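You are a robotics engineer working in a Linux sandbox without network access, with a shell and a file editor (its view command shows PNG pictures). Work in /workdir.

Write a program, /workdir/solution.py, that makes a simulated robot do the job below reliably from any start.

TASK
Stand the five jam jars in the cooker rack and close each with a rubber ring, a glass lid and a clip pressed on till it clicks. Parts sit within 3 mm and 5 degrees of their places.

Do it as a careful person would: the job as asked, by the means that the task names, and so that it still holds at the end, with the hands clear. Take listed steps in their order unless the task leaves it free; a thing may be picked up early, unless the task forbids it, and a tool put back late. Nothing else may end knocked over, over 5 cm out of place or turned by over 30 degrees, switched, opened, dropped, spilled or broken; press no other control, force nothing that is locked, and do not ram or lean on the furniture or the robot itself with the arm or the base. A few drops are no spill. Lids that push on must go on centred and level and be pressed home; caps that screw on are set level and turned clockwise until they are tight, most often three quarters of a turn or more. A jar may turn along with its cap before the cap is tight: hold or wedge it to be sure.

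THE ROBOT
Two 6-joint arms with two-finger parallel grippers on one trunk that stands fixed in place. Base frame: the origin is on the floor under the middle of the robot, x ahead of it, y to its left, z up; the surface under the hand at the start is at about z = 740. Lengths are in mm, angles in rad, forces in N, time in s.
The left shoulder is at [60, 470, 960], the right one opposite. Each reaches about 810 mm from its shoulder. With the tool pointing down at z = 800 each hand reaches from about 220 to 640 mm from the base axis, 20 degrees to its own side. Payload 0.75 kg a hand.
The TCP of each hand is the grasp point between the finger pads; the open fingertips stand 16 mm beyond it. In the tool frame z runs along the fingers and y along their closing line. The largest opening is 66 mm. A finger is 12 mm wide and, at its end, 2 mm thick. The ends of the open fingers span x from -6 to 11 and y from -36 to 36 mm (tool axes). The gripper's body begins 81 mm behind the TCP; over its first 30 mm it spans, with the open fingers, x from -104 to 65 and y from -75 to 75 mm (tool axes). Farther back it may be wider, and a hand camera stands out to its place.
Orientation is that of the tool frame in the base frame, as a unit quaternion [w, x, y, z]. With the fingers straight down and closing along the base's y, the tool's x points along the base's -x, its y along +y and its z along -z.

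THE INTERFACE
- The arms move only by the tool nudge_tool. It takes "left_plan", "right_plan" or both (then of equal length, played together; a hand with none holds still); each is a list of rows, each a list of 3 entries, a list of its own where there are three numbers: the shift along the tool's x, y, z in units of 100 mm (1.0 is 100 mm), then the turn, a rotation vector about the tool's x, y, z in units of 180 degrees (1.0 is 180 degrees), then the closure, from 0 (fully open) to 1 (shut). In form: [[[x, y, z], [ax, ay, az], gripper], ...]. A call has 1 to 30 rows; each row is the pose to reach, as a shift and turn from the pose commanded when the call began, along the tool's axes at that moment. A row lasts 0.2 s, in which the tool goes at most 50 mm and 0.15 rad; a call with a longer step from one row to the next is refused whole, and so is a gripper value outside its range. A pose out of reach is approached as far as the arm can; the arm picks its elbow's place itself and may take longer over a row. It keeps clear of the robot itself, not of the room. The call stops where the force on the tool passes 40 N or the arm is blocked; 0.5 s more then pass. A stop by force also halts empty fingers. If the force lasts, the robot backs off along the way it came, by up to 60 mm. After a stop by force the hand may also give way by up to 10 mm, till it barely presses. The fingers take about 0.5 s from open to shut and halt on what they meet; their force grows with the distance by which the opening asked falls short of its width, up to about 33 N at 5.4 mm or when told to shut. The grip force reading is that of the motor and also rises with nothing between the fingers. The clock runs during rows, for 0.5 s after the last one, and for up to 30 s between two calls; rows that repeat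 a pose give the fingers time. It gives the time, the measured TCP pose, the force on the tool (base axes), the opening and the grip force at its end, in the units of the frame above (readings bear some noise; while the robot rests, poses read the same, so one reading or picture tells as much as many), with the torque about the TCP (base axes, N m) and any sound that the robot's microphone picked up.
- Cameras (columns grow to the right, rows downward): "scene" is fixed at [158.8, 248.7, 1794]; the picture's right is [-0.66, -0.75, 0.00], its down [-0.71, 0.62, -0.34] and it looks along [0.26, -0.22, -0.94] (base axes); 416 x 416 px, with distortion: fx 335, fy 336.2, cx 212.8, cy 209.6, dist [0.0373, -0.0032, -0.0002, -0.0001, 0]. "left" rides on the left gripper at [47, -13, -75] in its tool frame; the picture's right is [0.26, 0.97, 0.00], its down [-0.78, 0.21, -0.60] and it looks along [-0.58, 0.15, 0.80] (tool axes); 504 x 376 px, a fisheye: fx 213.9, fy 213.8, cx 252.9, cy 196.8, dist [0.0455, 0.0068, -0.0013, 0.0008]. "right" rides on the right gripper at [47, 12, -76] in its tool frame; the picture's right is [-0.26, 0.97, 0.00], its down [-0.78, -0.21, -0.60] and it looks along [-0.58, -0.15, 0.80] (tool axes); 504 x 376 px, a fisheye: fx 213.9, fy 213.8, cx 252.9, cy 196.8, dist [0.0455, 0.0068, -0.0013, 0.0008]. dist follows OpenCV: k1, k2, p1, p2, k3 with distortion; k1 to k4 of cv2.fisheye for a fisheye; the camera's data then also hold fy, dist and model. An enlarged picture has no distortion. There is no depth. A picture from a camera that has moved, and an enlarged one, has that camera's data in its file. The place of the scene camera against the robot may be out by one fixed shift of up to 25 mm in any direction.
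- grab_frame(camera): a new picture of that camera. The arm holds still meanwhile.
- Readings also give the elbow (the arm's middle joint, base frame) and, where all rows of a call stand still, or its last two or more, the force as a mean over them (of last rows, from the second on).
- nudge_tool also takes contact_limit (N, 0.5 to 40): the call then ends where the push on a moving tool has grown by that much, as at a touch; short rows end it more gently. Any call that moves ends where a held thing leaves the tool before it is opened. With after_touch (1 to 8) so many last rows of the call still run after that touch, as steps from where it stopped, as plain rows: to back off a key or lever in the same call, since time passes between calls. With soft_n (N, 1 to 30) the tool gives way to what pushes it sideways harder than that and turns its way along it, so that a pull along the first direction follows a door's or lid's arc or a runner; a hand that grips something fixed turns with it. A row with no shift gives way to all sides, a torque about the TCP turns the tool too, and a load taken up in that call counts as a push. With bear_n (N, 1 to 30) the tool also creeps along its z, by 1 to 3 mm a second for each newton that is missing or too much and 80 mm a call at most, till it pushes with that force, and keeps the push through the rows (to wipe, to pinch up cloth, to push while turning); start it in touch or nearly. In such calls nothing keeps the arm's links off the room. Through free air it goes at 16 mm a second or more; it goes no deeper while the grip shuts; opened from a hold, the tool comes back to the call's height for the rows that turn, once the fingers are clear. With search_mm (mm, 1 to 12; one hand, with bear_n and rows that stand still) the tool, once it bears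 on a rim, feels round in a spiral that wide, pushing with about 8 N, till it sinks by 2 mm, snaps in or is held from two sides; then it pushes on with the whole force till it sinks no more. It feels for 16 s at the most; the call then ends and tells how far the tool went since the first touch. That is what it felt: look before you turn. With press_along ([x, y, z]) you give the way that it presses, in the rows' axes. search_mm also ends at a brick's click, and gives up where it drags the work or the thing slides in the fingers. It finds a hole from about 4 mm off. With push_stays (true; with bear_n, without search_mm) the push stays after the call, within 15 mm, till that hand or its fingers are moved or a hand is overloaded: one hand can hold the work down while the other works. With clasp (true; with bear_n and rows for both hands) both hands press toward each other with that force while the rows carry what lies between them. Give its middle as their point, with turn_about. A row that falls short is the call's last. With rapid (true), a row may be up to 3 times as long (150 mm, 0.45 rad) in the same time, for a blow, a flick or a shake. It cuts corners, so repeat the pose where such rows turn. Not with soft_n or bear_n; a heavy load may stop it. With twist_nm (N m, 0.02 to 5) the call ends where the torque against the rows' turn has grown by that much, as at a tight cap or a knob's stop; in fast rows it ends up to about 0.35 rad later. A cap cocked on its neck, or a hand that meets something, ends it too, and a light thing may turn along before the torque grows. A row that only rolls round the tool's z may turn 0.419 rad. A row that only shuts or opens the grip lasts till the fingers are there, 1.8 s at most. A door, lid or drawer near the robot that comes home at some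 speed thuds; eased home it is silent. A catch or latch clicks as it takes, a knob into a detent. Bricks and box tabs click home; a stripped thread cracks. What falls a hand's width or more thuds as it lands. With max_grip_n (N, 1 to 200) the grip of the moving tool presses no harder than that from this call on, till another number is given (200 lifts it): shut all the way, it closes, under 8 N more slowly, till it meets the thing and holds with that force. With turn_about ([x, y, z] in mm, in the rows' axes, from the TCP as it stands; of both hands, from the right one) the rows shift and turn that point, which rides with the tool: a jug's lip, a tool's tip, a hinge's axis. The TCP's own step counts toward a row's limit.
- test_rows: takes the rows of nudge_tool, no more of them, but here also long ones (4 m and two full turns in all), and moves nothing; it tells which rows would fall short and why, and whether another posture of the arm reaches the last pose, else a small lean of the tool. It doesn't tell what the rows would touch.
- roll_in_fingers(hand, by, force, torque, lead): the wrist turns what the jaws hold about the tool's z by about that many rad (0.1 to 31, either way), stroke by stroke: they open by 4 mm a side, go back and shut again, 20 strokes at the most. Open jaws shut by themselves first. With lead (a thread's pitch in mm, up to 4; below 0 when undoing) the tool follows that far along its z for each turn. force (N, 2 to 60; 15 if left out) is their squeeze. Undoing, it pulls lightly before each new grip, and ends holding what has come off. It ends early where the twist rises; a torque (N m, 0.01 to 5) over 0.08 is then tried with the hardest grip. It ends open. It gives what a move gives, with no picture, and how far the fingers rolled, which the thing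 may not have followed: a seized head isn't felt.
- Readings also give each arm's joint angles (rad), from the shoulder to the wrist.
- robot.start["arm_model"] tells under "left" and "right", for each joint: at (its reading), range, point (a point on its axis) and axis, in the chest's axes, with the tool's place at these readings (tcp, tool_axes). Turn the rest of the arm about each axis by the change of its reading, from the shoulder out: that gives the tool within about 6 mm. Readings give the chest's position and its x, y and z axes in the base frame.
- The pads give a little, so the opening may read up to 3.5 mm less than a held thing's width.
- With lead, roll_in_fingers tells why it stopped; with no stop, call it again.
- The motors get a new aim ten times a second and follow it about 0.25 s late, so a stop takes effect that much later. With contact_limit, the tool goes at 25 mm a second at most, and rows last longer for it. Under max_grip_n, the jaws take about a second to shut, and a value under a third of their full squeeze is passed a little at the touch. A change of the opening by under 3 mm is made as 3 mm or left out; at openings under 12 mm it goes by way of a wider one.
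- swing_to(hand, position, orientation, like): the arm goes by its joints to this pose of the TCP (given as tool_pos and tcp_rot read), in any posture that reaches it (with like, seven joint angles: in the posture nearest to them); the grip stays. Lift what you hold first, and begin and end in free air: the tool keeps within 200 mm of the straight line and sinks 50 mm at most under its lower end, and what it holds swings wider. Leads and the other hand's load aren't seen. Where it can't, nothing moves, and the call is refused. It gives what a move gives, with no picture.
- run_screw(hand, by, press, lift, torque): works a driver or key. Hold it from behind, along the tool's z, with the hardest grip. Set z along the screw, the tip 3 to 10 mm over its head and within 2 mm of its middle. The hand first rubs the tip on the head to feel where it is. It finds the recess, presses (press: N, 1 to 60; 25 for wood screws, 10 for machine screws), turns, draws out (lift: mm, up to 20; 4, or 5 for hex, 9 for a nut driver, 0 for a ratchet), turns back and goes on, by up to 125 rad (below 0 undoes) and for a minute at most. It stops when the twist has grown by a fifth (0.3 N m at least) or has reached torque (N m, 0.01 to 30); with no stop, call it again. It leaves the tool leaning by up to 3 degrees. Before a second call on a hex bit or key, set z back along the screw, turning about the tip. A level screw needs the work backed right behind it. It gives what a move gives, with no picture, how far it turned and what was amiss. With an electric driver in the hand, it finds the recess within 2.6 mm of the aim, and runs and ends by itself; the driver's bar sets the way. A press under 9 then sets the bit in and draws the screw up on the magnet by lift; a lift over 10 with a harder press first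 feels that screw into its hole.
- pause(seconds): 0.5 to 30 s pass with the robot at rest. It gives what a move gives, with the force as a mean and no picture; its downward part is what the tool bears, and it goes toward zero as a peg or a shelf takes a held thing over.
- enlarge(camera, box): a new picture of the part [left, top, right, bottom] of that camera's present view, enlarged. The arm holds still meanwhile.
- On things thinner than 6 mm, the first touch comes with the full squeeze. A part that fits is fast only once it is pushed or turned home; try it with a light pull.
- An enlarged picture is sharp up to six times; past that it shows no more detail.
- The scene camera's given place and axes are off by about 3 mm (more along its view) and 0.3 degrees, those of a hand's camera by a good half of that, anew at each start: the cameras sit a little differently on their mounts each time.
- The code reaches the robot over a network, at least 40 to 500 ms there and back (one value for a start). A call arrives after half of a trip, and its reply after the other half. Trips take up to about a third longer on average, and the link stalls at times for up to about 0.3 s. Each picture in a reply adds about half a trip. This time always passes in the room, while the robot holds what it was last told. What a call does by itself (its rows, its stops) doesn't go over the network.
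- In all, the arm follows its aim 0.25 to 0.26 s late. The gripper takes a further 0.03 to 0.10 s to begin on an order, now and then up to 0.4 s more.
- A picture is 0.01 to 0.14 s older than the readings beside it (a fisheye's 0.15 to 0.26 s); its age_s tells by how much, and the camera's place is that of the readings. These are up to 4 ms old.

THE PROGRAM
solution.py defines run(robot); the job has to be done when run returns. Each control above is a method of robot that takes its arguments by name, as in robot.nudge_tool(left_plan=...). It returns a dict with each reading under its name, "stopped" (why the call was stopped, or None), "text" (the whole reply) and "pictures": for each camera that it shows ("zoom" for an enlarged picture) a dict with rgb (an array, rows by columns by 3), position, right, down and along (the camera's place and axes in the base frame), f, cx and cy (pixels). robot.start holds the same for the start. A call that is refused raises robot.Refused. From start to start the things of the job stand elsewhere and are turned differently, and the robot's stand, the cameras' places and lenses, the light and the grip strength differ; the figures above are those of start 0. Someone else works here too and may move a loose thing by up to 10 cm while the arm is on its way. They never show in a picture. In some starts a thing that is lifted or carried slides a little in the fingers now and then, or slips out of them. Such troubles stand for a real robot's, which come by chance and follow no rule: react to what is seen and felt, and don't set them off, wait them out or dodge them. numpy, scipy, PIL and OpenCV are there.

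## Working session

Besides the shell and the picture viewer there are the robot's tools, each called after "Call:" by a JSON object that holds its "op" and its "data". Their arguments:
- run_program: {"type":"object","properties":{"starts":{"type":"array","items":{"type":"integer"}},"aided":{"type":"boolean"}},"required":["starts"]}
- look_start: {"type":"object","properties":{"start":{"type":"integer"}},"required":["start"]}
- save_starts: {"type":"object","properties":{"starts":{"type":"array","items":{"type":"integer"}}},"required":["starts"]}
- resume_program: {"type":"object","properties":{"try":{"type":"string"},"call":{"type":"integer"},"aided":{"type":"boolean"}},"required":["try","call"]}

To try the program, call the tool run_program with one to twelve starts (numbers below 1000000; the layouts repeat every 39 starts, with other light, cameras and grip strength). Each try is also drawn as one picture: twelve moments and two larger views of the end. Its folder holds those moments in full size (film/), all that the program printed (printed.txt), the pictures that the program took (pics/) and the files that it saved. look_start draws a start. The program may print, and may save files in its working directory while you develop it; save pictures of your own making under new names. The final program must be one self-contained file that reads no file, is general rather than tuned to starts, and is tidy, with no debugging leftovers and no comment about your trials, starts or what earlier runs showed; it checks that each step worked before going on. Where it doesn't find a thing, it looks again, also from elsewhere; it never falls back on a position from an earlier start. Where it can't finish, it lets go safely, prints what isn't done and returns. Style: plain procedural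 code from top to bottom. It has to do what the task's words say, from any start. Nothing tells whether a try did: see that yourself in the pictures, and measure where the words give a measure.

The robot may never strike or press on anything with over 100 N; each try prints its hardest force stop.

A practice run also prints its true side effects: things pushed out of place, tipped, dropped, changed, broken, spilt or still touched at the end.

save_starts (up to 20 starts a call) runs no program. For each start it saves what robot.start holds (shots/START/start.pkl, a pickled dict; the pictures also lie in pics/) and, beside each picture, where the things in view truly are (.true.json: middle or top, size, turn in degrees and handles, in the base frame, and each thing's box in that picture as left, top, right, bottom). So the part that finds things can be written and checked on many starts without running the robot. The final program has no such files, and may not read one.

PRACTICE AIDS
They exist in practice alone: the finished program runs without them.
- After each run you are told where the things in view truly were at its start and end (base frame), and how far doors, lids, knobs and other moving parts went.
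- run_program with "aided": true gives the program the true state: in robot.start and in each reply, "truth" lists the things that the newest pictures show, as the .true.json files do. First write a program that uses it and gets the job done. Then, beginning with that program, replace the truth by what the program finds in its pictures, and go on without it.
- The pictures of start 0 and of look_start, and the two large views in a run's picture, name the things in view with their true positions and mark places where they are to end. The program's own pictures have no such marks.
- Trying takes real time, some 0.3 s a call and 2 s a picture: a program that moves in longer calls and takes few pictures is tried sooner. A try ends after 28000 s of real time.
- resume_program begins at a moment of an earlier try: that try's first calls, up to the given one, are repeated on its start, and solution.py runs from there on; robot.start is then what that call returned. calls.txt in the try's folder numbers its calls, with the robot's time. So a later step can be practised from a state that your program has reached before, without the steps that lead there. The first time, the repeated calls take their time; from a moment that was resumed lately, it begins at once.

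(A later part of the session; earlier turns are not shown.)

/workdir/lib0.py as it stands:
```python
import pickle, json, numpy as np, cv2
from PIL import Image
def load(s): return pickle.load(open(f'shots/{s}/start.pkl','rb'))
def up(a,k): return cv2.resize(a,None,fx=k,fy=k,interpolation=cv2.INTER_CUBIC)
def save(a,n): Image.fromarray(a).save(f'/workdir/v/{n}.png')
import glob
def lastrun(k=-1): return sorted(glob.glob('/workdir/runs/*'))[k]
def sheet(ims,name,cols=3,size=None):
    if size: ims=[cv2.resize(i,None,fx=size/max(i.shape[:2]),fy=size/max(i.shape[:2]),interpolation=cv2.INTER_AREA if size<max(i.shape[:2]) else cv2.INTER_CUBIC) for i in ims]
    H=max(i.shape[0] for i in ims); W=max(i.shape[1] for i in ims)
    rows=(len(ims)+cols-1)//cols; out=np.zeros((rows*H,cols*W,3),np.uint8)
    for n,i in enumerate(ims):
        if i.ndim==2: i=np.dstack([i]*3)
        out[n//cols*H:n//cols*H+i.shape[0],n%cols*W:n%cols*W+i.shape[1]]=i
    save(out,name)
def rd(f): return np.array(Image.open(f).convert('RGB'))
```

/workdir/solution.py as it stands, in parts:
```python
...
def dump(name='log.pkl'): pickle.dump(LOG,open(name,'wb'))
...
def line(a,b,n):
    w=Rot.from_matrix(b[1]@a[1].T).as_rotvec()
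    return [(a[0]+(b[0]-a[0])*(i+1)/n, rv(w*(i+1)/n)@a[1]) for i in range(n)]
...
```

View /workdir/v/a.png

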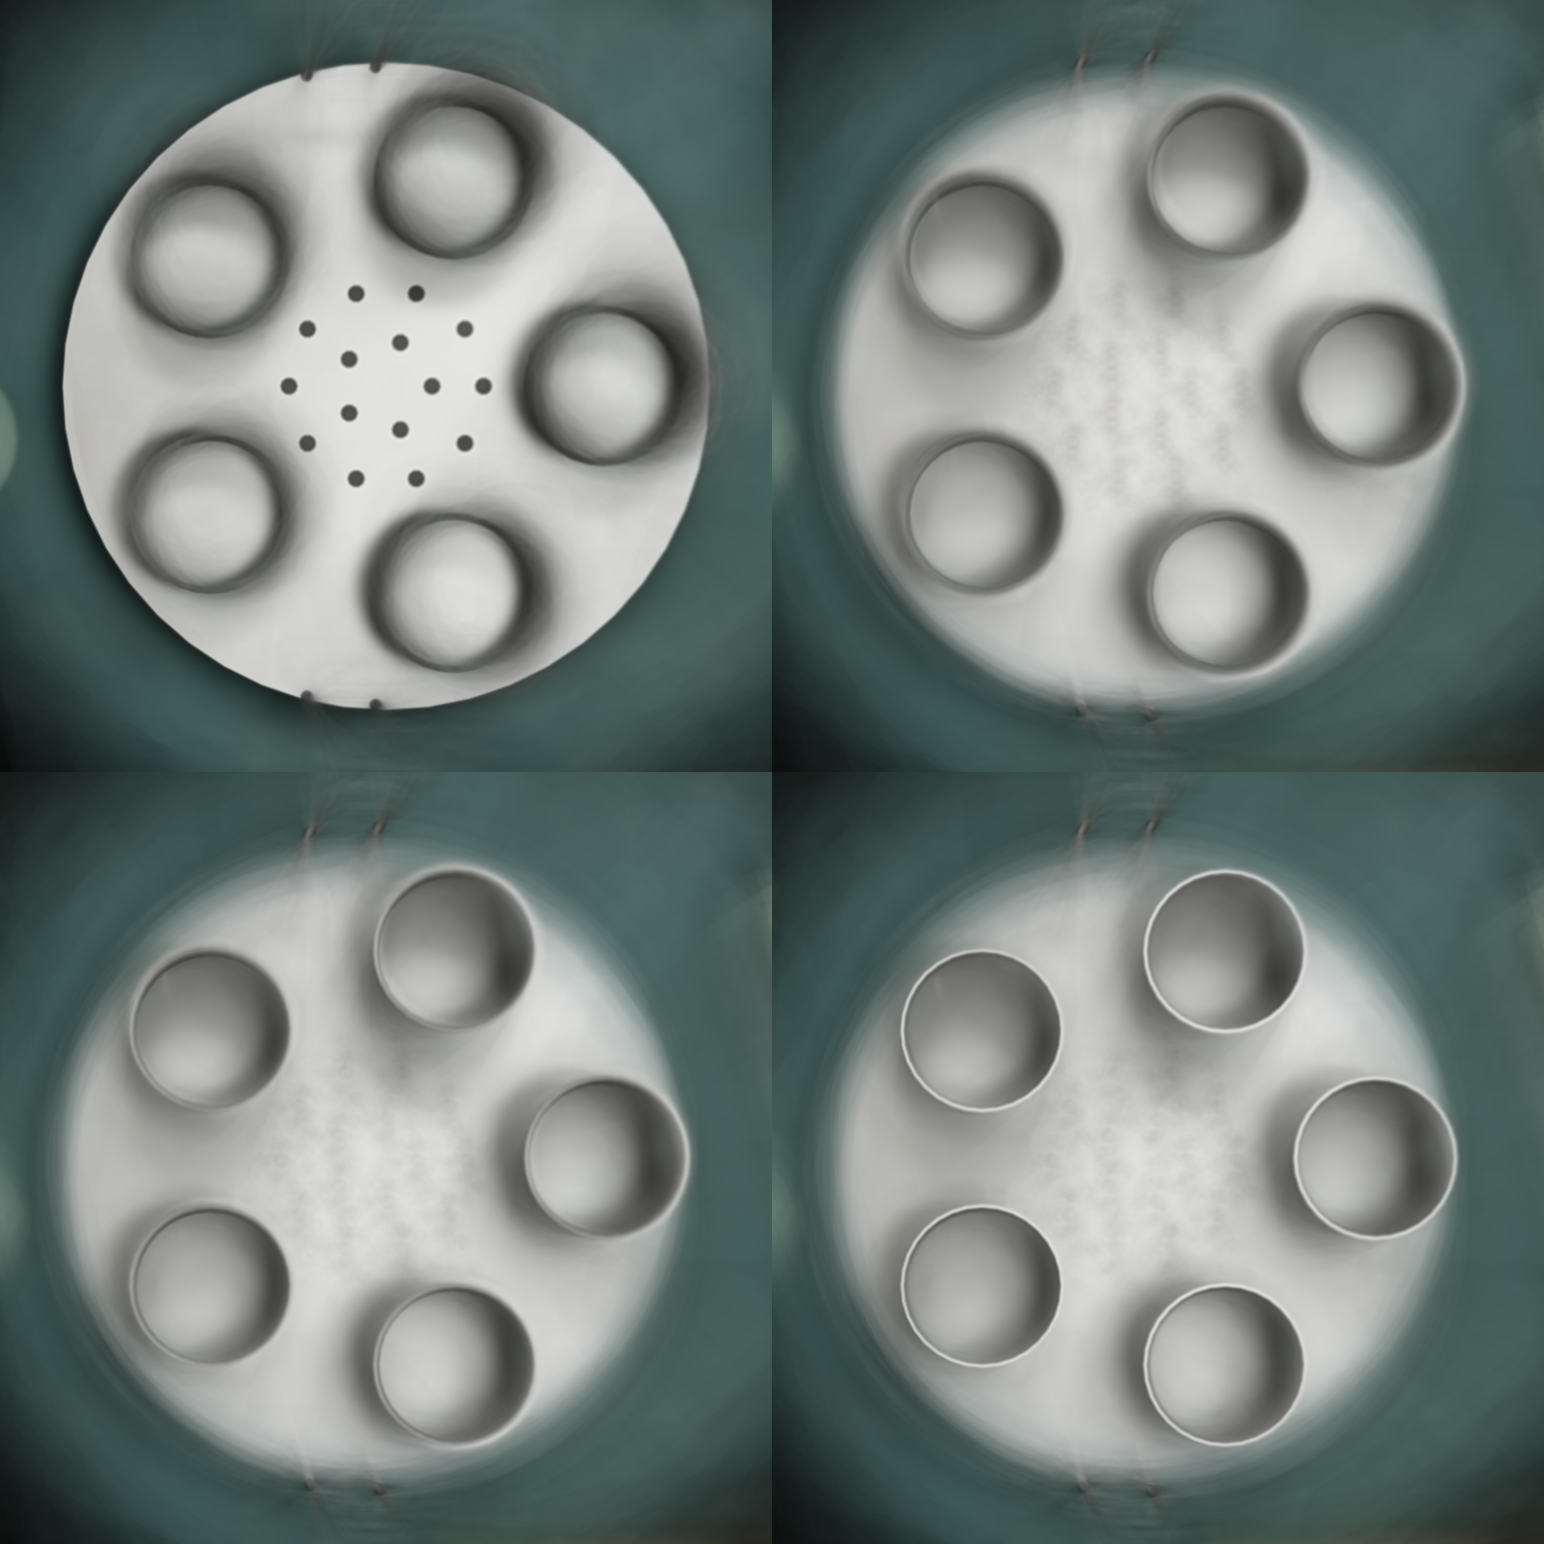

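```bash
mkdir -p /workdir/src; cd /workdir; cat > src/a_core.py <<'E'
"""Stand five jam jars in the cooker rack and close each with a ring, a lid and a clip."""
import cv2
import numpy as np
from scipy.optimize import least_squares
from scipy.spatial.transform import Rotation

# ---------------------------------------------------------------- geometry (mm, rad)

TABLE = 740.0
UP = np.array([0.0, 0.0, 1.0])
SIDE = {"left": -1.0, "right": 1.0}
UPPER_ARM = np.array([60.0, 0.0, 300.0])
FOREARM = 300.0
HAND = 199.75
JOINT_LOW = np.array([-2.9, -1.7, 0.45, -2.0, -1.7, -2.95])
JOINT_HIGH = np.array([2.9, 1.19, 2.95, 2.0, 2.12, 2.95])


def turn(vector):
    return cv2.Rodrigues(np.asarray(vector, float))[0]


def turn_vector(matrix):
    return Rotation.from_matrix(matrix).as_rotvec()


def rot_y(angle):
    c, s = np.cos(angle), np.sin(angle)
    return np.array([[c, 0, s], [0, 1, 0], [-s, 0, c]])


def rot_z(angle):
    c, s = np.cos(angle), np.sin(angle)
    return np.array([[c, -s, 0], [s, c, 0], [0, 0, 1]])


def wrap(angle):
    return (angle + np.pi) % (2 * np.pi) - np.pi


def heading(vector):
    return np.arctan2(vector[1], vector[0])


def flat(angle):
    return np.array([np.cos(angle), np.sin(angle), 0.0])


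def at_height(point, z):
    return np.array([point[0], point[1], z], float)


def apart(a, b):
    return np.hypot(a[0] - b[0], a[1] - b[1])


def aim(azimuth, lean):
    """Tool axes with the fingers down, leaning by lean toward azimuth and closing level."""
    return rot_z(azimuth) @ rot_y(np.pi - lean)


def blend(a, b, part):
    return a[0] + (b[0] - a[0]) * part, turn(turn_vector(b[1] @ a[1].T) * part) @ a[1]


def circle(centre, radius, count=24):
    angles = (np.arange(count) + 0.5) * 2 * np.pi / count
    return np.asarray(centre, float) + radius * np.stack([np.cos(angles), np.sin(angles), 0 * angles], 1)


# ---------------------------------------------------------------- arm model

def shoulder(hand):
    return np.array([60.0, -470.0 * SIDE[hand], 960.0])


def chain(hand, q, faults=None):
    """Frames before each joint and at the tool; faults holds a small shift and turn for each."""
    s = SIDE[hand]
    turns = [rot_z(s * q[0]), rot_y(q[1]), rot_y(q[2]), rot_z(s * q[3]), rot_y(q[4]), rot_z(s * q[5]), np.eye(3)]
    links = [0 * UP, UPPER_ARM, FOREARM * UP, 0 * UP, 0 * UP, HAND * UP, 0 * UP]
    place, axes, frames = shoulder(hand), np.eye(3), []
    for k in range(7):
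        if faults is not None:
            place, axes = place + axes @ faults[k, :3], axes @ turn(faults[k, 3:])
        frames.append((place, axes))
        axes = axes @ turns[k]
        place = place + axes @ links[k]
    return frames


def tool_at(hand, q, faults=None):
    return chain(hand, q, faults)[-1]


def joints_for(hand, pose):
    """Joint angles for a pose as the motors read it; out of reach, the arm is straight."""
    s, upper, bend = SIDE[hand], np.linalg.norm(UPPER_ARM), np.arctan2(UPPER_ARM[0], UPPER_ARM[2])
    wrist = pose[0] - HAND * pose[1][:, 2] - shoulder(hand)
    elbow = np.arccos(np.clip((wrist @ wrist - upper ** 2 - FOREARM ** 2) / (2 * upper * FOREARM), -1, 1))
    lift = np.arctan2(np.hypot(*wrist[:2]), wrist[2]) - np.arctan2(FOREARM * np.sin(elbow), upper + FOREARM * np.cos(elbow))
    m = (rot_z(heading(wrist)) @ rot_y(lift + elbow)).T @ pose[1]
    sign = 1.0 if m[0, 2] > -0.45 * abs(m[1, 2]) else -1.0
    return np.array([s * heading(wrist), lift - bend, elbow + bend, s * np.arctan2(sign * m[1, 2], sign * m[0, 2]),
                     sign * np.arccos(np.clip(m[2, 2], -1, 1)), s * np.arctan2(sign * m[2, 1], -sign * m[2, 0])])


ARM = {}
FAULT_SPREAD = np.array([[12, 12, 6, .006, .006, .025],
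                         [1.5, 1.5, 1.5, .005, .025, .005],
                         [1.5, 1.5, 1.5, .005, .025, .005],
                         [2, 2, 1.5, .008, .008, .06],
                         [2, 2, 1.5, .005, .06, .005],
                         [1.5, 1.5, 1.5, .005, .005, .06],
                         [2, 2, 2, .004, .004, .004]])


def true_pose(hand):
    arm = ARM[hand]
    return tool_at(hand, arm["q"], arm["faults"])


def reading_for(hand, pose):
    """What the motors must read for the tool to be truly at this pose."""
    read = pose
    for _ in range(5):
        q = joints_for(hand, read)
        plain, real = tool_at(hand, q), tool_at(hand, q, ARM[hand]["faults"])
        read = pose[0] + plain[0] - real[0], pose[1] @ real[1].T @ plain[1]
    return read


def joint_margin(hand, pose):
    q = joints_for(hand, reading_for(hand, pose))
    return min((q - JOINT_LOW).min(), (JOINT_HIGH - q).min(), q[4] - 0.22)


def fit_faults(hand):
    """Fit the arm's faults to all poses at which its camera was truly located."""
    arm = ARM[hand]
    faults = arm["faults"].copy()
    for _ in range(5):
        rows, misses = [np.diag(1 / FAULT_SPREAD.ravel())], [-(faults / FAULT_SPREAD).ravel()]
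        for q, seen in arm["located"]:
            frames = chain(hand, q, faults)
            place, axes = frames[-1]
            slope = np.hstack([np.block([[a, np.cross(a.T, place - p).T], [0 * a, a]]) for p, a in frames])
            weight = np.array([2.5, 2.5, 2.5, 500, 500, 500])
            miss = np.r_[seen[0] - place, turn_vector(seen[1] @ axes.T)] * weight
            trust = 1.0 if arm["rough"] else min(1.0, (4.0 / (np.linalg.norm(miss) + 1e-9)) ** 0.5)
            rows.append(trust * slope * weight[:, None])
            misses.append(trust * miss)
        faults += np.linalg.lstsq(np.vstack(rows), np.hstack(misses), rcond=None)[0].reshape(7, 6)
        arm["rough"] = False
    arm["faults"] = faults


# ---------------------------------------------------------------- motion

def take_readings(reply):
    for hand in SIDE:
        w, x, y, z = reply[hand + "_tcp_rot"]
        read = np.array(reply[hand + "_tool_pos"], float), Rotation.from_quat([x, y, z, w]).as_matrix()
        ARM[hand].update(read=read, q=joints_for(hand, read), gap=reply[hand + "_finger_gap"],
                         force=np.array(reply.get(hand + "_mean force", reply[hand + "_force"])))
    return reply


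def set_up_arms(robot):
    for hand in SIDE:
        ARM[hand] = dict(faults=np.zeros((7, 6)), located=[], rough=True, closure=0.0,
                         lag=np.array([[-6, -36, -14, -4, -5, -5], [6, -11, -4, 4, 4, 5]]) * 1e-3)
    take_readings(robot.start)
    for hand, arm in ARM.items():
        view = as_view(robot.start["pictures"][hand])
        place, axes = arm["sent"] = arm["read"]
        arm["lens"] = view
        arm["mount"] = axes.T @ (view["place"] - place), axes.T @ view["axes"]


def lag_scale(hand, q):
    """The shoulder sags and rubs the more, the farther out the wrist is."""
    return np.array([1, max(apart(chain(hand, q)[4][0], shoulder(hand)), 220) / 520, 1, 1, 1, 1])


def lag_for(hand, q, way):
    """How far each joint's command must lead it; way runs from -1 (back) over 0 (at rest) to 1."""
    back, forth = ARM[hand]["lag"]
    return ((back + forth) / 2 + way * (forth - back) / 2) * lag_scale(hand, q)


def send(robot, hand, poses, closures=None, **options):
    """Play commanded poses, cut into rows that the robot accepts."""
    arm = ARM[hand]
    closures = closures or [arm["closure"]] * len(poses)
    steps, before = [], arm["sent"]
    for pose, closure in zip(poses, closures):
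        count = 1 + int(max(np.linalg.norm(pose[0] - before[0]) / 48, np.linalg.norm(turn_vector(pose[1] @ before[1].T)) / 0.14))
        steps += [(blend(before, pose, (k + 1) / count), closure) for k in range(count)]
        before = pose
    for first in range(0, len(steps), 30):
        place, axes = arm["sent"]
        part = steps[first:first + 30]
        rows = [[(axes.T @ (p - place) / 100).tolist(), (turn_vector(axes.T @ a) / np.pi).tolist(), float(c)] for (p, a), c in part]
        reply = take_readings(robot.nudge_tool(**{hand + "_plan": rows}, **options))
        arm["sent"], arm["closure"] = part[-1]
        if "commanded pose is now the measured" in reply["text"]:
            arm["sent"] = arm["read"]
        if reply["stopped"]:
            break
    return reply


def follow(robot, hand, goals, step=35.0, **options):
    """Go through true poses on straight lines, leading each joint by its sag and friction."""
    arm = ARM[hand]
    before, start, way, poses = arm["read"], arm["q"], np.zeros(6), []
    for goal in goals:
        goal, q_before = reading_for(hand, goal), joints_for(hand, before)
        count = 1 + int(max(np.linalg.norm(goal[0] - before[0]) / step, np.linalg.norm(turn_vector(goal[1] @ before[1].T)) / 0.11))
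        for k in range(count):
            q = joints_for(hand, blend(before, goal, (k + 1) / count))
            way = np.clip((q - q_before) * count / 0.0015, -1, 1)
            poses.append(tool_at(hand, q + lag_for(hand, q, way)))
            q_before = q
        start, before = joints_for(hand, before), goal
    reply = send(robot, hand, poses + poses[-1:], **options)
    moved = (arm["q"] - start) * way > 0.003
    seen = (joints_for(hand, arm["sent"]) - arm["q"]) / lag_scale(hand, arm["q"])
    if not reply["stopped"] and arm["q"][4] > 0.2 and arm["q"][2] > 0.42:
        for j in np.flatnonzero(moved & (abs(way) == 1)):
            side = int(way[j] > 0)
            arm["lag"][side, j] += 0.35 * np.clip(seen[j] - arm["lag"][side, j], -0.008, 0.008)
    return reply


def settle(robot, hand, goal, within=0.7, tries=6):
    """Bring the tool to a true pose in free air, correcting till the readings agree."""
    for _ in range(tries):
        miss = true_pose(hand)[0] - goal[0]
        twist = np.linalg.norm(turn_vector(true_pose(hand)[1] @ goal[1].T))
        if np.hypot(*miss[:2]) < within and abs(miss[2]) < 1.6 * within and twist < 0.015:
            return True
        if follow(robot, hand, [goal], step=15.0)["stopped"]:
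            break
    return False


def set_gap(robot, hand, gap, **options):
    """Ask the fingers for this opening and wait for them."""
    closure = float(np.clip(1 - gap / 66.0, 0, 1))
    return send(robot, hand, [ARM[hand]["sent"]] * 3, [closure] * 3, **options)


def swing(robot, hand, goal):
    """Move the hand by its joints, through free air."""
    arm = ARM[hand]
    q = joints_for(hand, reading_for(hand, goal))
    q = q + lag_for(hand, q, np.sign(q - arm["q"]))
    place, axes = tool_at(hand, q)
    x, y, z, w = Rotation.from_matrix(axes).as_quat().tolist()
    reply = take_readings(robot.swing_to(hand=hand, position=place.tolist(), orientation=[w, x, y, z], like=np.insert(q, 2, 0).tolist()))
    arm["sent"] = arm["read"] if reply["stopped"] else (place, axes)
    return send(robot, hand, [arm["sent"]])


# ---------------------------------------------------------------- cameras

def as_view(picture):
    return dict(picture, place=np.array(picture["position"], float),
                axes=turn(turn_vector(np.array([picture["right"], picture["down"], picture["along"]], float).T)))


def project(view, points):
    d = (np.asarray(points, float) - view["place"]) @ view["axes"]
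    k = view.get("dist")
    if view.get("model") == "fisheye":
        radius = np.hypot(d[..., 0], d[..., 1]) + 1e-9
        angle = np.arctan2(radius, d[..., 2])
        gain = angle * np.polyval([k[3], k[2], k[1], k[0], 1], angle ** 2) / radius
    else:
        gain = 1 / np.maximum(d[..., 2], 1e-3)
        if k is not None:
            gain = gain * np.polyval([k[1], k[0], 1], np.minimum((d[..., 0] ** 2 + d[..., 1] ** 2) * gain ** 2, 2))
    return np.stack([view["cx"] + view["f"] * gain * d[..., 0], view["cy"] + view.get("fy", view["f"]) * gain * d[..., 1]], -1)


def seen_from(view, hand, pose):
    """The same picture with its camera put where it is when the tool has this pose."""
    place, axes = ARM[hand]["mount"]
    return dict(view, place=pose[0] + pose[1] @ place, axes=pose[1] @ axes)


def tool_of(view, hand):
    place, axes = ARM[hand]["mount"]
    tool_axes = view["axes"] @ axes.T
    return view["place"] - tool_axes @ place, tool_axes


def look(robot, hand, points, margin=8):
    """An enlarged picture of these points from the hand's camera, at its true place."""
    pixels = project(seen_from(ARM[hand]["lens"], hand, true_pose(hand)), points)
    low = np.clip(pixels.min(0) - margin, [45, 0], [420, 330])
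    high = np.clip(pixels.max(0) + margin, low + 30, [460, 375])
    view = as_view(robot.enlarge(camera=hand, box=[int(v) for v in (*low, *high)])["pictures"]["zoom"])
    arm = ARM[hand]
    q = joints_for(hand, (arm["read"][0], view["axes"] @ arm["mount"][1].T))
    return dict(seen_from(view, hand, tool_at(hand, q, arm["faults"])), hand=hand, q=q)


def sample(image, pixels):
    grid = pixels.reshape(-1, pixels.shape[-2], 2).astype(np.float32)
    values = cv2.remap(image, grid[..., 0], grid[..., 1], cv2.INTER_LINEAR, borderMode=cv2.BORDER_CONSTANT, borderValue=[np.nan] * 4)
    return values.reshape(pixels.shape[:-1] + image.shape[2:])


def plan_grid(centre, half, grain):
    steps = np.arange(-half, half + grain / 2, grain)
    x, y = np.meshgrid(steps, steps, indexing="ij")
    return np.stack([x, y, 0 * x], -1) + centre


def brightness(view, blur=0.7):
    return cv2.GaussianBlur(view["rgb"].astype(np.float32).mean(2), (0, 0), blur)


def shifted(view, change):
    return dict(view, place=view["place"] + change[:3], axes=turn(change[3:]) @ view["axes"])


def outline_pixels(view, points, along, outward):
    """Pixels of outline points, and the unit normals there that point outward."""
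    pixels = project(view, points)
    step = project(view, points + 0.1 * along) - pixels
    normals = np.stack([step[:, 1], -step[:, 0]], 1)
    normals /= np.linalg.norm(normals, axis=1)[:, None] + 1e-12
    side = ((project(view, points + 0.1 * outward) - pixels) * normals).sum(1)
    return pixels, normals * np.where(side > 0, 1, -1)[:, None]


def find_edges(image, pixels, normals, reach, least, ridge=False):
    """Along each normal, where the image falls most steeply, or where it has a thin bright line."""
    offsets = np.arange(-reach - 2, reach + 2.01, 0.5)
    values = sample(image, pixels[:, None] + normals[:, None] * offsets[None, :, None])
    if ridge:
        strength = values[:, 4:-4] - np.maximum(values[:, :-8], values[:, 8:])
    else:
        strength = values[:, 2:-6] - values[:, 6:-2]
    strength, offsets = np.nan_to_num(strength), offsets[4:-4]
    best = np.argmax(strength * (1 - 0.4 * (offsets / reach) ** 2), 1)
    inner = np.clip(best, 1, len(offsets) - 2)
    a, b, c = (strength[np.arange(len(pixels)), inner + k] for k in (-1, 0, 1))
    offset = offsets[inner] + 0.5 * np.clip(0.5 * (a - c) / np.minimum(a - 2 * b + c, -1e-6), -1, 1)
    return pixels + normals * offset[:, None], (best == inner) & (b > least)


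def round_outline(centre, radius, count, sign=1):
    outward = circle(0 * UP, 1, count)
    return centre + radius * outward, np.cross(UP, outward), sign * outward


def joined(outlines):
    return [np.vstack(part) for part in zip(*outlines)]
E
cat > src/b_rack.py <<'E'


# ---------------------------------------------------------------- the rack as a landmark

PLATE = TABLE + 6.0
PLATE_RADIUS = 112.85
SOCKET_TOP = PLATE + 16.0
SOCKETS = np.array([76 * flat(np.pi / 2 + k * 2 * np.pi / 5) for k in range(5)])
HOLES = np.vstack([SOCKETS * 16 / 76, SOCKETS * 34 / 76, -SOCKETS * 34 / 76])
RACK = {}


def on_rack(points):
    return RACK["centre"] + np.asarray(points, float) @ rot_z(RACK["yaw"]).T


def match_holes(view, yaws):
    """Match the rack's holes near its supposed place; gives the holes' model points and pixels."""
    grain = 0.7
    grid = plan_grid(RACK["centre"], 100, grain)
    plan = cv2.GaussianBlur(np.nan_to_num(sample(view["rgb"].astype(np.float32).min(2), project(view, grid))), (0, 0), 1.5)
    around = np.min([np.roll(plan, np.round(8 * flat(a)[:2]).astype(int), (0, 1)) for a in np.arange(8) * np.pi / 4], 0)
    depth = np.clip(around - plan, 0, None)
    peaks = np.argwhere((depth == cv2.dilate(depth, np.ones((11, 11)))) & (depth > 12))
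    peaks = peaks[np.argsort(-depth[tuple(peaks.T)])[:25]]
    if len(peaks) < 7:
        return None
    spots = grid[tuple(peaks.T)]
    best = 0.0, None, None
    for yaw in yaws:
        for size in (0.9, 0.95, 1, 1.05, 1.1):
            pattern = size * HOLES @ rot_z(yaw).T
            tries = pattern[None, None] + (spots[:, None] - pattern[None, :5])[:, :, None]
            gaps = np.linalg.norm(tries.reshape(-1, 15, 1, 3) - spots, axis=3)
            scores = np.exp(-gaps.min(2) ** 2 / 18).sum(1)
            if scores.max() > best[0]:
                best = scores.max(), gaps[scores.argmax()], yaw
    found = best[1].min(1) < 6
    if found.sum() < 9:
        return None
    return HOLES[found], project(view, spots[best[1].argmin(1)[found]]), best[2]


def locate_on_rack(view, spread, reaches):
    """Shift the view's camera till the plate's edge and holes fit; also gives how many points of each fit."""
    image = brightness(view)
    points, along, outward = joined([round_outline(RACK["centre"], PLATE_RADIUS, 120)]
                                    + [round_outline(hole, 2.8, 8, -1) for hole in on_rack(HOLES)])
    change, scale = np.zeros(6), np.r_[[spread] * 3, [spread / 200] * 3]
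    for reach in reaches:
        pixels, normals = outline_pixels(shifted(view, change), points, along, outward)
        edges, good = find_edges(image, pixels, normals, reach, 12)
        edges[120:], good[120:] = find_edges(image, pixels[120:], normals[120:], min(reach, 4), 12)

        def misses(change):
            return ((project(shifted(view, change), points) - edges) * normals).sum(1)

        change = least_squares(lambda c: np.r_[misses(c)[good], 0.3 * c / scale], change, loss="cauchy",
                               f_scale=max(0.3, reach / 8), x_scale=scale).x
    fits = good & (abs(misses(change)) < 0.7)
    return shifted(view, change), fits[:120].sum(), fits[120:].sum()


def locate_afresh(view):
    """The true place of a camera that sees the empty rack and may be centimetres off."""
    match = match_holes(view, RACK["yaw"] + np.radians([-8, -4, 0, 4, 8]))
    if match is None:
        return None
    change = least_squares(lambda c: np.r_[(project(shifted(view, c), on_rack(match[0])) - match[1]).ravel(), c[:3] / 8, c[3:] / 0.06],
                           np.zeros(6), loss="soft_l1", x_scale=[1, 1, 1, .01, .01, .01]).x
    view, on_edge, on_holes = locate_on_rack(shifted(view, change), 30, (14, 7, 3, 2))
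    return view if on_edge > 55 and on_holes > 70 else None


def pose_looking_at(hand, point, azimuth, lean, distance, raised=0.42, roll=0.0):
    """A tool pose whose camera has the point this far away, raised above the picture's middle."""
    axes = aim(azimuth, lean) @ rot_z(roll)
    place, camera_axes = ARM[hand]["mount"]
    ray = axes @ camera_axes @ [0, -np.sin(raised), np.cos(raised)]
    return point - distance * ray - axes @ place, axes


def calibrate(robot, hand):
    """Look at the rack from many postures, and learn how the arm differs from its readings."""
    arm = ARM[hand]
    outward = heading(RACK["centre"] - shoulder(hand))
    for swivel, lean, distance, roll in ((0, 10, 300, 0), (0, 35, 270, 0), (35, 30, 300, 0), (60, 25, 290, 0), (20, 15, 260, 60),
                                         (0, 40, 350, 0), (-35, 30, 300, 0), (-60, 25, 290, 0), (-20, 15, 260, -60), (0, 25, 240, 0)):
        for extra in range(0, 35, 5):
            pose = pose_looking_at(hand, RACK["centre"], outward + np.radians(swivel), np.radians(lean + extra), distance, roll=np.radians(roll))
            if joint_margin(hand, pose) > 0.03:
                break
        if joint_margin(hand, pose) < 0 or pose[0][2] < TABLE + 125:
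            continue
        swing(robot, hand, pose)
        view = locate_afresh(look(robot, hand, circle(RACK["centre"], 115), 25 if arm["rough"] else 8))
        if view is not None:
            arm["located"].append((view["q"], tool_of(view, hand)))
            fit_faults(hand)
    return len(arm["located"]) >= 4


def park(robot, hand):
    swing(robot, hand, (np.array([260.0, -560.0 * SIDE[hand], 1010.0]), aim(-0.3 * SIDE[hand], 0.1)))
E
cat > src/dev.py <<'E'


# ---- development only
import pickle, sys, time, traceback
np.set_printoptions(precision=1, suppress=True, linewidth=220)
LOG=[]; OUT=open('out.txt','w'); NCALL=[0]
def say(*a):
    print(f'[{NCALL[0]}]',*[round(float(x),2) if isinstance(x,(float,np.floating)) else x for x in a],file=OUT); OUT.flush()
class Spy:
    def __init__(s,r): s.r=r; s.start=r.start; s.Refused=r.Refused; s.truth=r.start.get('truth')
    def __getattr__(s,n):
        f=getattr(s.r,n)
        def g(**kw):
            rep=f(**kw); NCALL[0]+=1
            if 'truth' in rep: s.truth=rep['truth']
            if rep.get('stopped'): say('STOP',rep['stopped'][:200])
            for l in rep['text'].split('\n'):
                if any(w in l for w in ('sound','click','thud','heard','short','reach','slid','left the')): say('TEXT',l[:200])
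            return rep
        return g
VIEWS=[]
_look=look
def look(robot,hand,points,margin=8):
    v=_look(robot,hand,points,margin); v['call']=NCALL[0]; v['tag']=TAG[0]; v['mount']=ARM[hand]['mount']; v['gap']=ARM[hand]['gap']; v['rack']=dict(RACK); VIEWS.append(v); return v
TAG=['']
def truth(robot,name): return [t for t in robot.start['truth'] if t['name']==name]
def run(robot):
    robot=Spy(robot); t0=time.time()
    try: main(robot)
    except Exception: say(traceback.format_exc()); print('EXC')
    say('real',time.time()-t0,'cpu',time.process_time())
    pickle.dump(VIEWS,open('views.pkl','wb')); pickle.dump(ARM,open('arm.pkl','wb'))
E
cat > build.sh <<'E'
#!/bin/bash
cd /workdir; cat src/[a-z]_*.py src/dev.py $1 > solution.py; cat src/[a-z]_*.py > sol.py; python3 -m py_compile solution.py
E
chmod +x build.sh; mkdir -p exp; cat > exp/e1.py <<'E'
def aided_start(robot,hands=('left','right')):
    set_up_arms(robot); t=truth(robot,'cooker rack')[0]
    RACK.update(centre=at_height(t['centre'],PLATE),yaw=np.radians(t['yaw']))
    park(robot,'right'); park(robot,'left')
    for h in hands:
        calibrate(robot,h); say(h,len(ARM[h]['located']),[ (tool_at(h,q,ARM[h]['faults'])[0]-s[0]) for q,s in ARM[h]['located']]); park(robot,h)
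def tour(robot,h,P,rad,tag,views):
    TAG[0]=tag; az=heading(P-shoulder(h))
    for sw,lean,dist in views:
        pose=pose_looking_at(h,P,az+np.radians(sw),np.radians(lean),dist,0.33)
        if joint_margin(h,pose)<0: say('skip',tag,sw,lean); continue
        follow(robot,h,[(at_height(true_pose(h)[0],890),true_pose(h)[1]),(at_height(pose[0],890),pose[1]),pose])
        e0=true_pose(h)[0]-pose[0]; n=NCALL[0]; ok=settle(robot,h,pose); say(tag,e0,ok,NCALL[0]-n,true_pose(h)[0]-pose[0],ARM[h]['lag'].ravel()*1000)
        look(robot,h,np.vstack([circle(P+UP*rad[1],rad[0]),circle(P-UP*rad[1],rad[0])]))
    follow(robot,h,[(at_height(true_pose(h)[0],900),true_pose(h)[1])])
def main(robot):
    aided_start(robot)
    V=[(0,0,170),(0,30,170),(50,20,170),(-50,20,170),(0,48,170)]
    tour(robot,'left',np.array([322,236,773.]),(30,35),'jar',[(s,l,d+20) for s,l,d in V[:4]]+[(0,-15,190)])
    tour(robot,'left',np.array([555,235,773.]),(30,35),'jar2',[(20,40,190),(20,55,190)])
    tour(robot,'left',np.array([300,110,746.]),(45,8),'clip',V[:4]+[(0,-15,170),(-90,0,170)])
    park(robot,'left')
    tour(robot,'right',np.array([317,-168,746.]),(32,8),'lid',V[:4])
    tour(robot,'right',np.array([531,-292,760.]),(36,8),'ring',V)
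    TAG[0]='finger'
    for h in SIDE:
        swing(robot,h,(np.array([380,-300.*SIDE[h],950]),aim(0,0)))
        for g in (66,40,10,0):
            set_gap(robot,h,g); look(robot,h,np.array([[0,-38,22.],[0,38,22],[12,0,-10],[-10,0,0]])@true_pose(h)[1].T+true_pose(h)[0])
E
./build.sh exp/e1.py
```

```text
(no output)
```

Call:
{"op": "run_program", "data": {"starts": [6], "aided": true}}

```text
start 6: the program ran to its end; ended at 242 s after 179 calls; force stops 0; side effects: none; picture: runs/010_start6/film.png
truly, at the start (base frame, mm): cooker rack middle [467.0, 19.0, 761.0], turned -89.0 degrees; jam jar middle [480.0, 485.0, 773.0], turned -49.0 degrees; rubber ring middle [605.0, -162.0, 761.0], turned -68.0 degrees; glass lid middle [317.0, -168.0, 745.0], turned -137.0 degrees; jam jar middle [751.0, 328.0, 773.0], turned 145.0 degrees; rubber ring middle [609.0, -244.0, 761.0], turned -123.0 degrees; glass lid middle [430.0, -230.0, 745.0], turned -112.0 degrees; jam jar middle [555.0, 235.0, 773.0], turned 65.0 degrees; rubber ring middle [612.0, -333.0, 761.0], turned -83.0 degrees; glass lid middle [390.0, -327.0, 745.0], turned -131.0 degrees; jam jar middle [322.0, 236.0, 773.0], turned 9.0 degrees; rubber ring middle [528.0, -210.0, 761.0], turned -48.0 degrees; glass lid middle [310.0, -1.0, 745.0], turned 179.0 degrees; jam jar middle [444.0, 232.0, 773.0], turned 167.0 degrees; rubber ring middle [531.0, -292.0, 761.0], turned -103.0 degrees; glass lid middle [288.0, -338.0, 745.0], turned -141.0 degrees
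truly, at the end (base frame, mm): cooker rack middle [467.0, 19.0, 761.0], turned -89.0 degrees; jam jar middle [480.0, 485.0, 773.0], turned -49.0 degrees; rubber ring middle [605.0, -162.0, 761.0], turned -68.0 degrees; glass lid middle [317.0, -168.0, 745.0], turned -137.0 degrees; jam jar middle [751.0, 328.0, 773.0], turned 145.0 degrees; rubber ring middle [609.0, -244.0, 761.0], turned -123.0 degrees; glass lid middle [430.0, -230.0, 745.0], turned -112.0 degrees; jam jar middle [555.0, 235.0, 773.0], turned 65.0 degrees; rubber ring middle [612.0, -333.0, 761.0], turned -83.0 degrees; glass lid middle [390.0, -327.0, 745.0], turned -131.0 degrees; jam jar middle [322.0, 236.0, 773.0], turned 9.0 degrees; rubber ring middle [528.0, -210.0, 761.0], turned -48.0 degrees; glass lid middle [310.0, -1.0, 745.0], turned 179.0 degrees; jam jar middle [444.0, 232.0, 773.0], turned 167.0 degrees; rubber ring middle [531.0, -292.0, 761.0], turned -103.0 degrees; glass lid middle [288.0, -338.0, 745.0], turned -141.0 degrees
```

```bash
cd /workdir; d=$(ls -d runs/* | tail -1); sed 's/array//g;s/  */ /g' $d/out.txt | cut -c1-260;  python3 -c "
from lib0 import *
V=pickle.load(open(lastrun()+'/views.pkl','rb')); V=[v for v in V if v['tag']]
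sheet([v['rgb'] for v in V],'a',6,270)"
```

```text
[34] left 10 [([-0.2, 0. , -0.1]), ([ 0.1, 0.1, -0. ]), ([0. , 0.1, 0. ]), ([ 0.2, -0. , 0.3]), ([-0.1, -0.2, -0.3]), ([-0.1, -0.1, 0. ]), ([-0. , 0.2, 0.1]), ([ 0.3, -0. , -0.1]), ([-0.2, 0.1, 0. ]), ([-0. , -0.3, -0. ])]
[66] right 10 [([-0. , 0. , 0.1]), ([0.1, 0.2, 0. ]), ([-0.1, -0.2, -0. ]), ([ 0.1, -0. , 0.1]), ([-0.2, 0.2, -0.1]), ([-0.1, -0.1, 0.1]), ([ 0. , 0.1, -0. ]), ([ 0.1, -0.2, 0.1]), ([ 0. , 0.1, -0.1]), ([ 0.1, -0. , -0.1])]
[72] jar [-2.1 0.6 0.9] True 3 [-0.4 -0.2 0.4] [ -6. -36. -16.3 -2.9 -4.1 -5. 6. -4.4 -6.8 4. 4. 5. ]
[73] skip jar 0 30
[77] jar [ 1.4 -1.9 2.6] True 3 [-0.6 0.3 1.1] [ -6. -33.2 -16.3 -5. -3.2 -5. 5.4 -3.6 -4. 3.7 2.5 8.9]
[81] jar [ 0.5 -2.3 0.5] True 2 [ 0.1 -0.3 0.4] [ -7.2 -33.2 -16.3 -5. -1.6 -8.5 5.4 -3.7 -3.1 4.4 1.8 8.9]
[86] jar [ 1.3 0.8 -0.6] True 3 [ 0.6 -0. -0.7] [ -6.1 -33.2 -15.2 -5. 1.3 -6.4 4.9 -3.3 -4.5 2.7 0.9 6.6]
[95] jar2 [-1.7 -2. -1.9] False 6 [-0.2 0.9 -1.1] [ -4.6 -32.5 -17.1 -2.3 3.9 -7. 4.9 -4.5 -5.7 5.3 2.7 5. ]
[96] skip jar2 20 55
[102] clip [-2.2 -0.4 -1.5] True 4 [-0.2 -0.2 -0.2] [ -4.6 -35.3 -15.8 -1.8 4.7 -8.3 4.9 -5.2 -6.8 2.2 1.8 5. ]
[103] skip clip 0 30
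[105] clip [-0.6 -1. -0.6] True 1 [-0.3 -0.4 0.9] [ -4.6 -35. -15.8 -1.8 4.1 -7.3 4.9 -6.8 -5.6 2.2 1.8 2.2]
[109] clip [-1.8 -1.5 -2.4] True 2 [ 0.5 0.3 -1. ] [ -5.5 -35. -15.8 1. 3.8 -4.5 4.9 -9.6 -5. 2.4 1.2 0.9]
[117] clip [0.9 1.3 1.6] False 6 [0.7 0.4 0.4] [ -5.5 -35. -15.8 1. 2.6 -4.5 4.9 -8.6 -4.9 2.4 1.2 2.1]
[121] clip [-2.4 -1.4 2.3] True 2 [ 0. 0. -0.2] [ -5.8 -35. -15.8 1. 1.2 -4.5 4.9 -6.3 -5. 2.4 1.2 2.1]
[131] lid [1.1 2.6 1.1] True 5 [0.2 0.2 0.1] [ -6. -36. -14. -4.1 -1.4 -5.4 6. -10.9 -2.8 1.9 3.3 5. ]
[132] skip lid 0 30
[135] lid [1.8 1.1 2.3] True 2 [-0.5 -0.4 0.1] [ -6. -36. -14. -4.1 -0.5 -7.1 6. -9.3 -0.5 5.1 2.6 5. ]
[139] lid [ 1.2 -2.3 0.7] True 2 [-0.3 -0.4 0.8] [ -6. -36. -13.2 -3.1 -0.8 -6.7 5.4 -6.7 -2.1 4.6 -0.2 3.5]
[145] ring [ 1. -2.4 0.7] True 3 [0.2 0.6 0. ] [ -6. -38.5 -13.7 -3.1 -3.2 -7.9 4.7 -7.3 -0.2 4.3 0.3 3.5]
[150] ring [-1. -2.5 -0.9] True 3 [-0.1 -0.5 0.3] [ -6. -38.5 -13.4 -0.3 -3. -6.2 4.7 -7.1 -2.2 3.2 0.3 0.7]
[155] ring [-0.3 1.5 0.3] True 3 [-0.4 0.1 0.6] [ -6. -38.5 -12.5 -0.3 -1.3 -7.2 4.7 -6.2 -3. 3.9 -1. 0.7]
[157] ring [-0.5 -0.3 -1. ] True 0 [-0.5 -0.3 -1. ] [ -6. -38.5 -12.5 -2. 1.1 -7.2 4.7 -5.8 -4.7 3.9 -1. 2.2]
[158] skip ring 0 48
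[179] real 167.77 cpu 3.04
```

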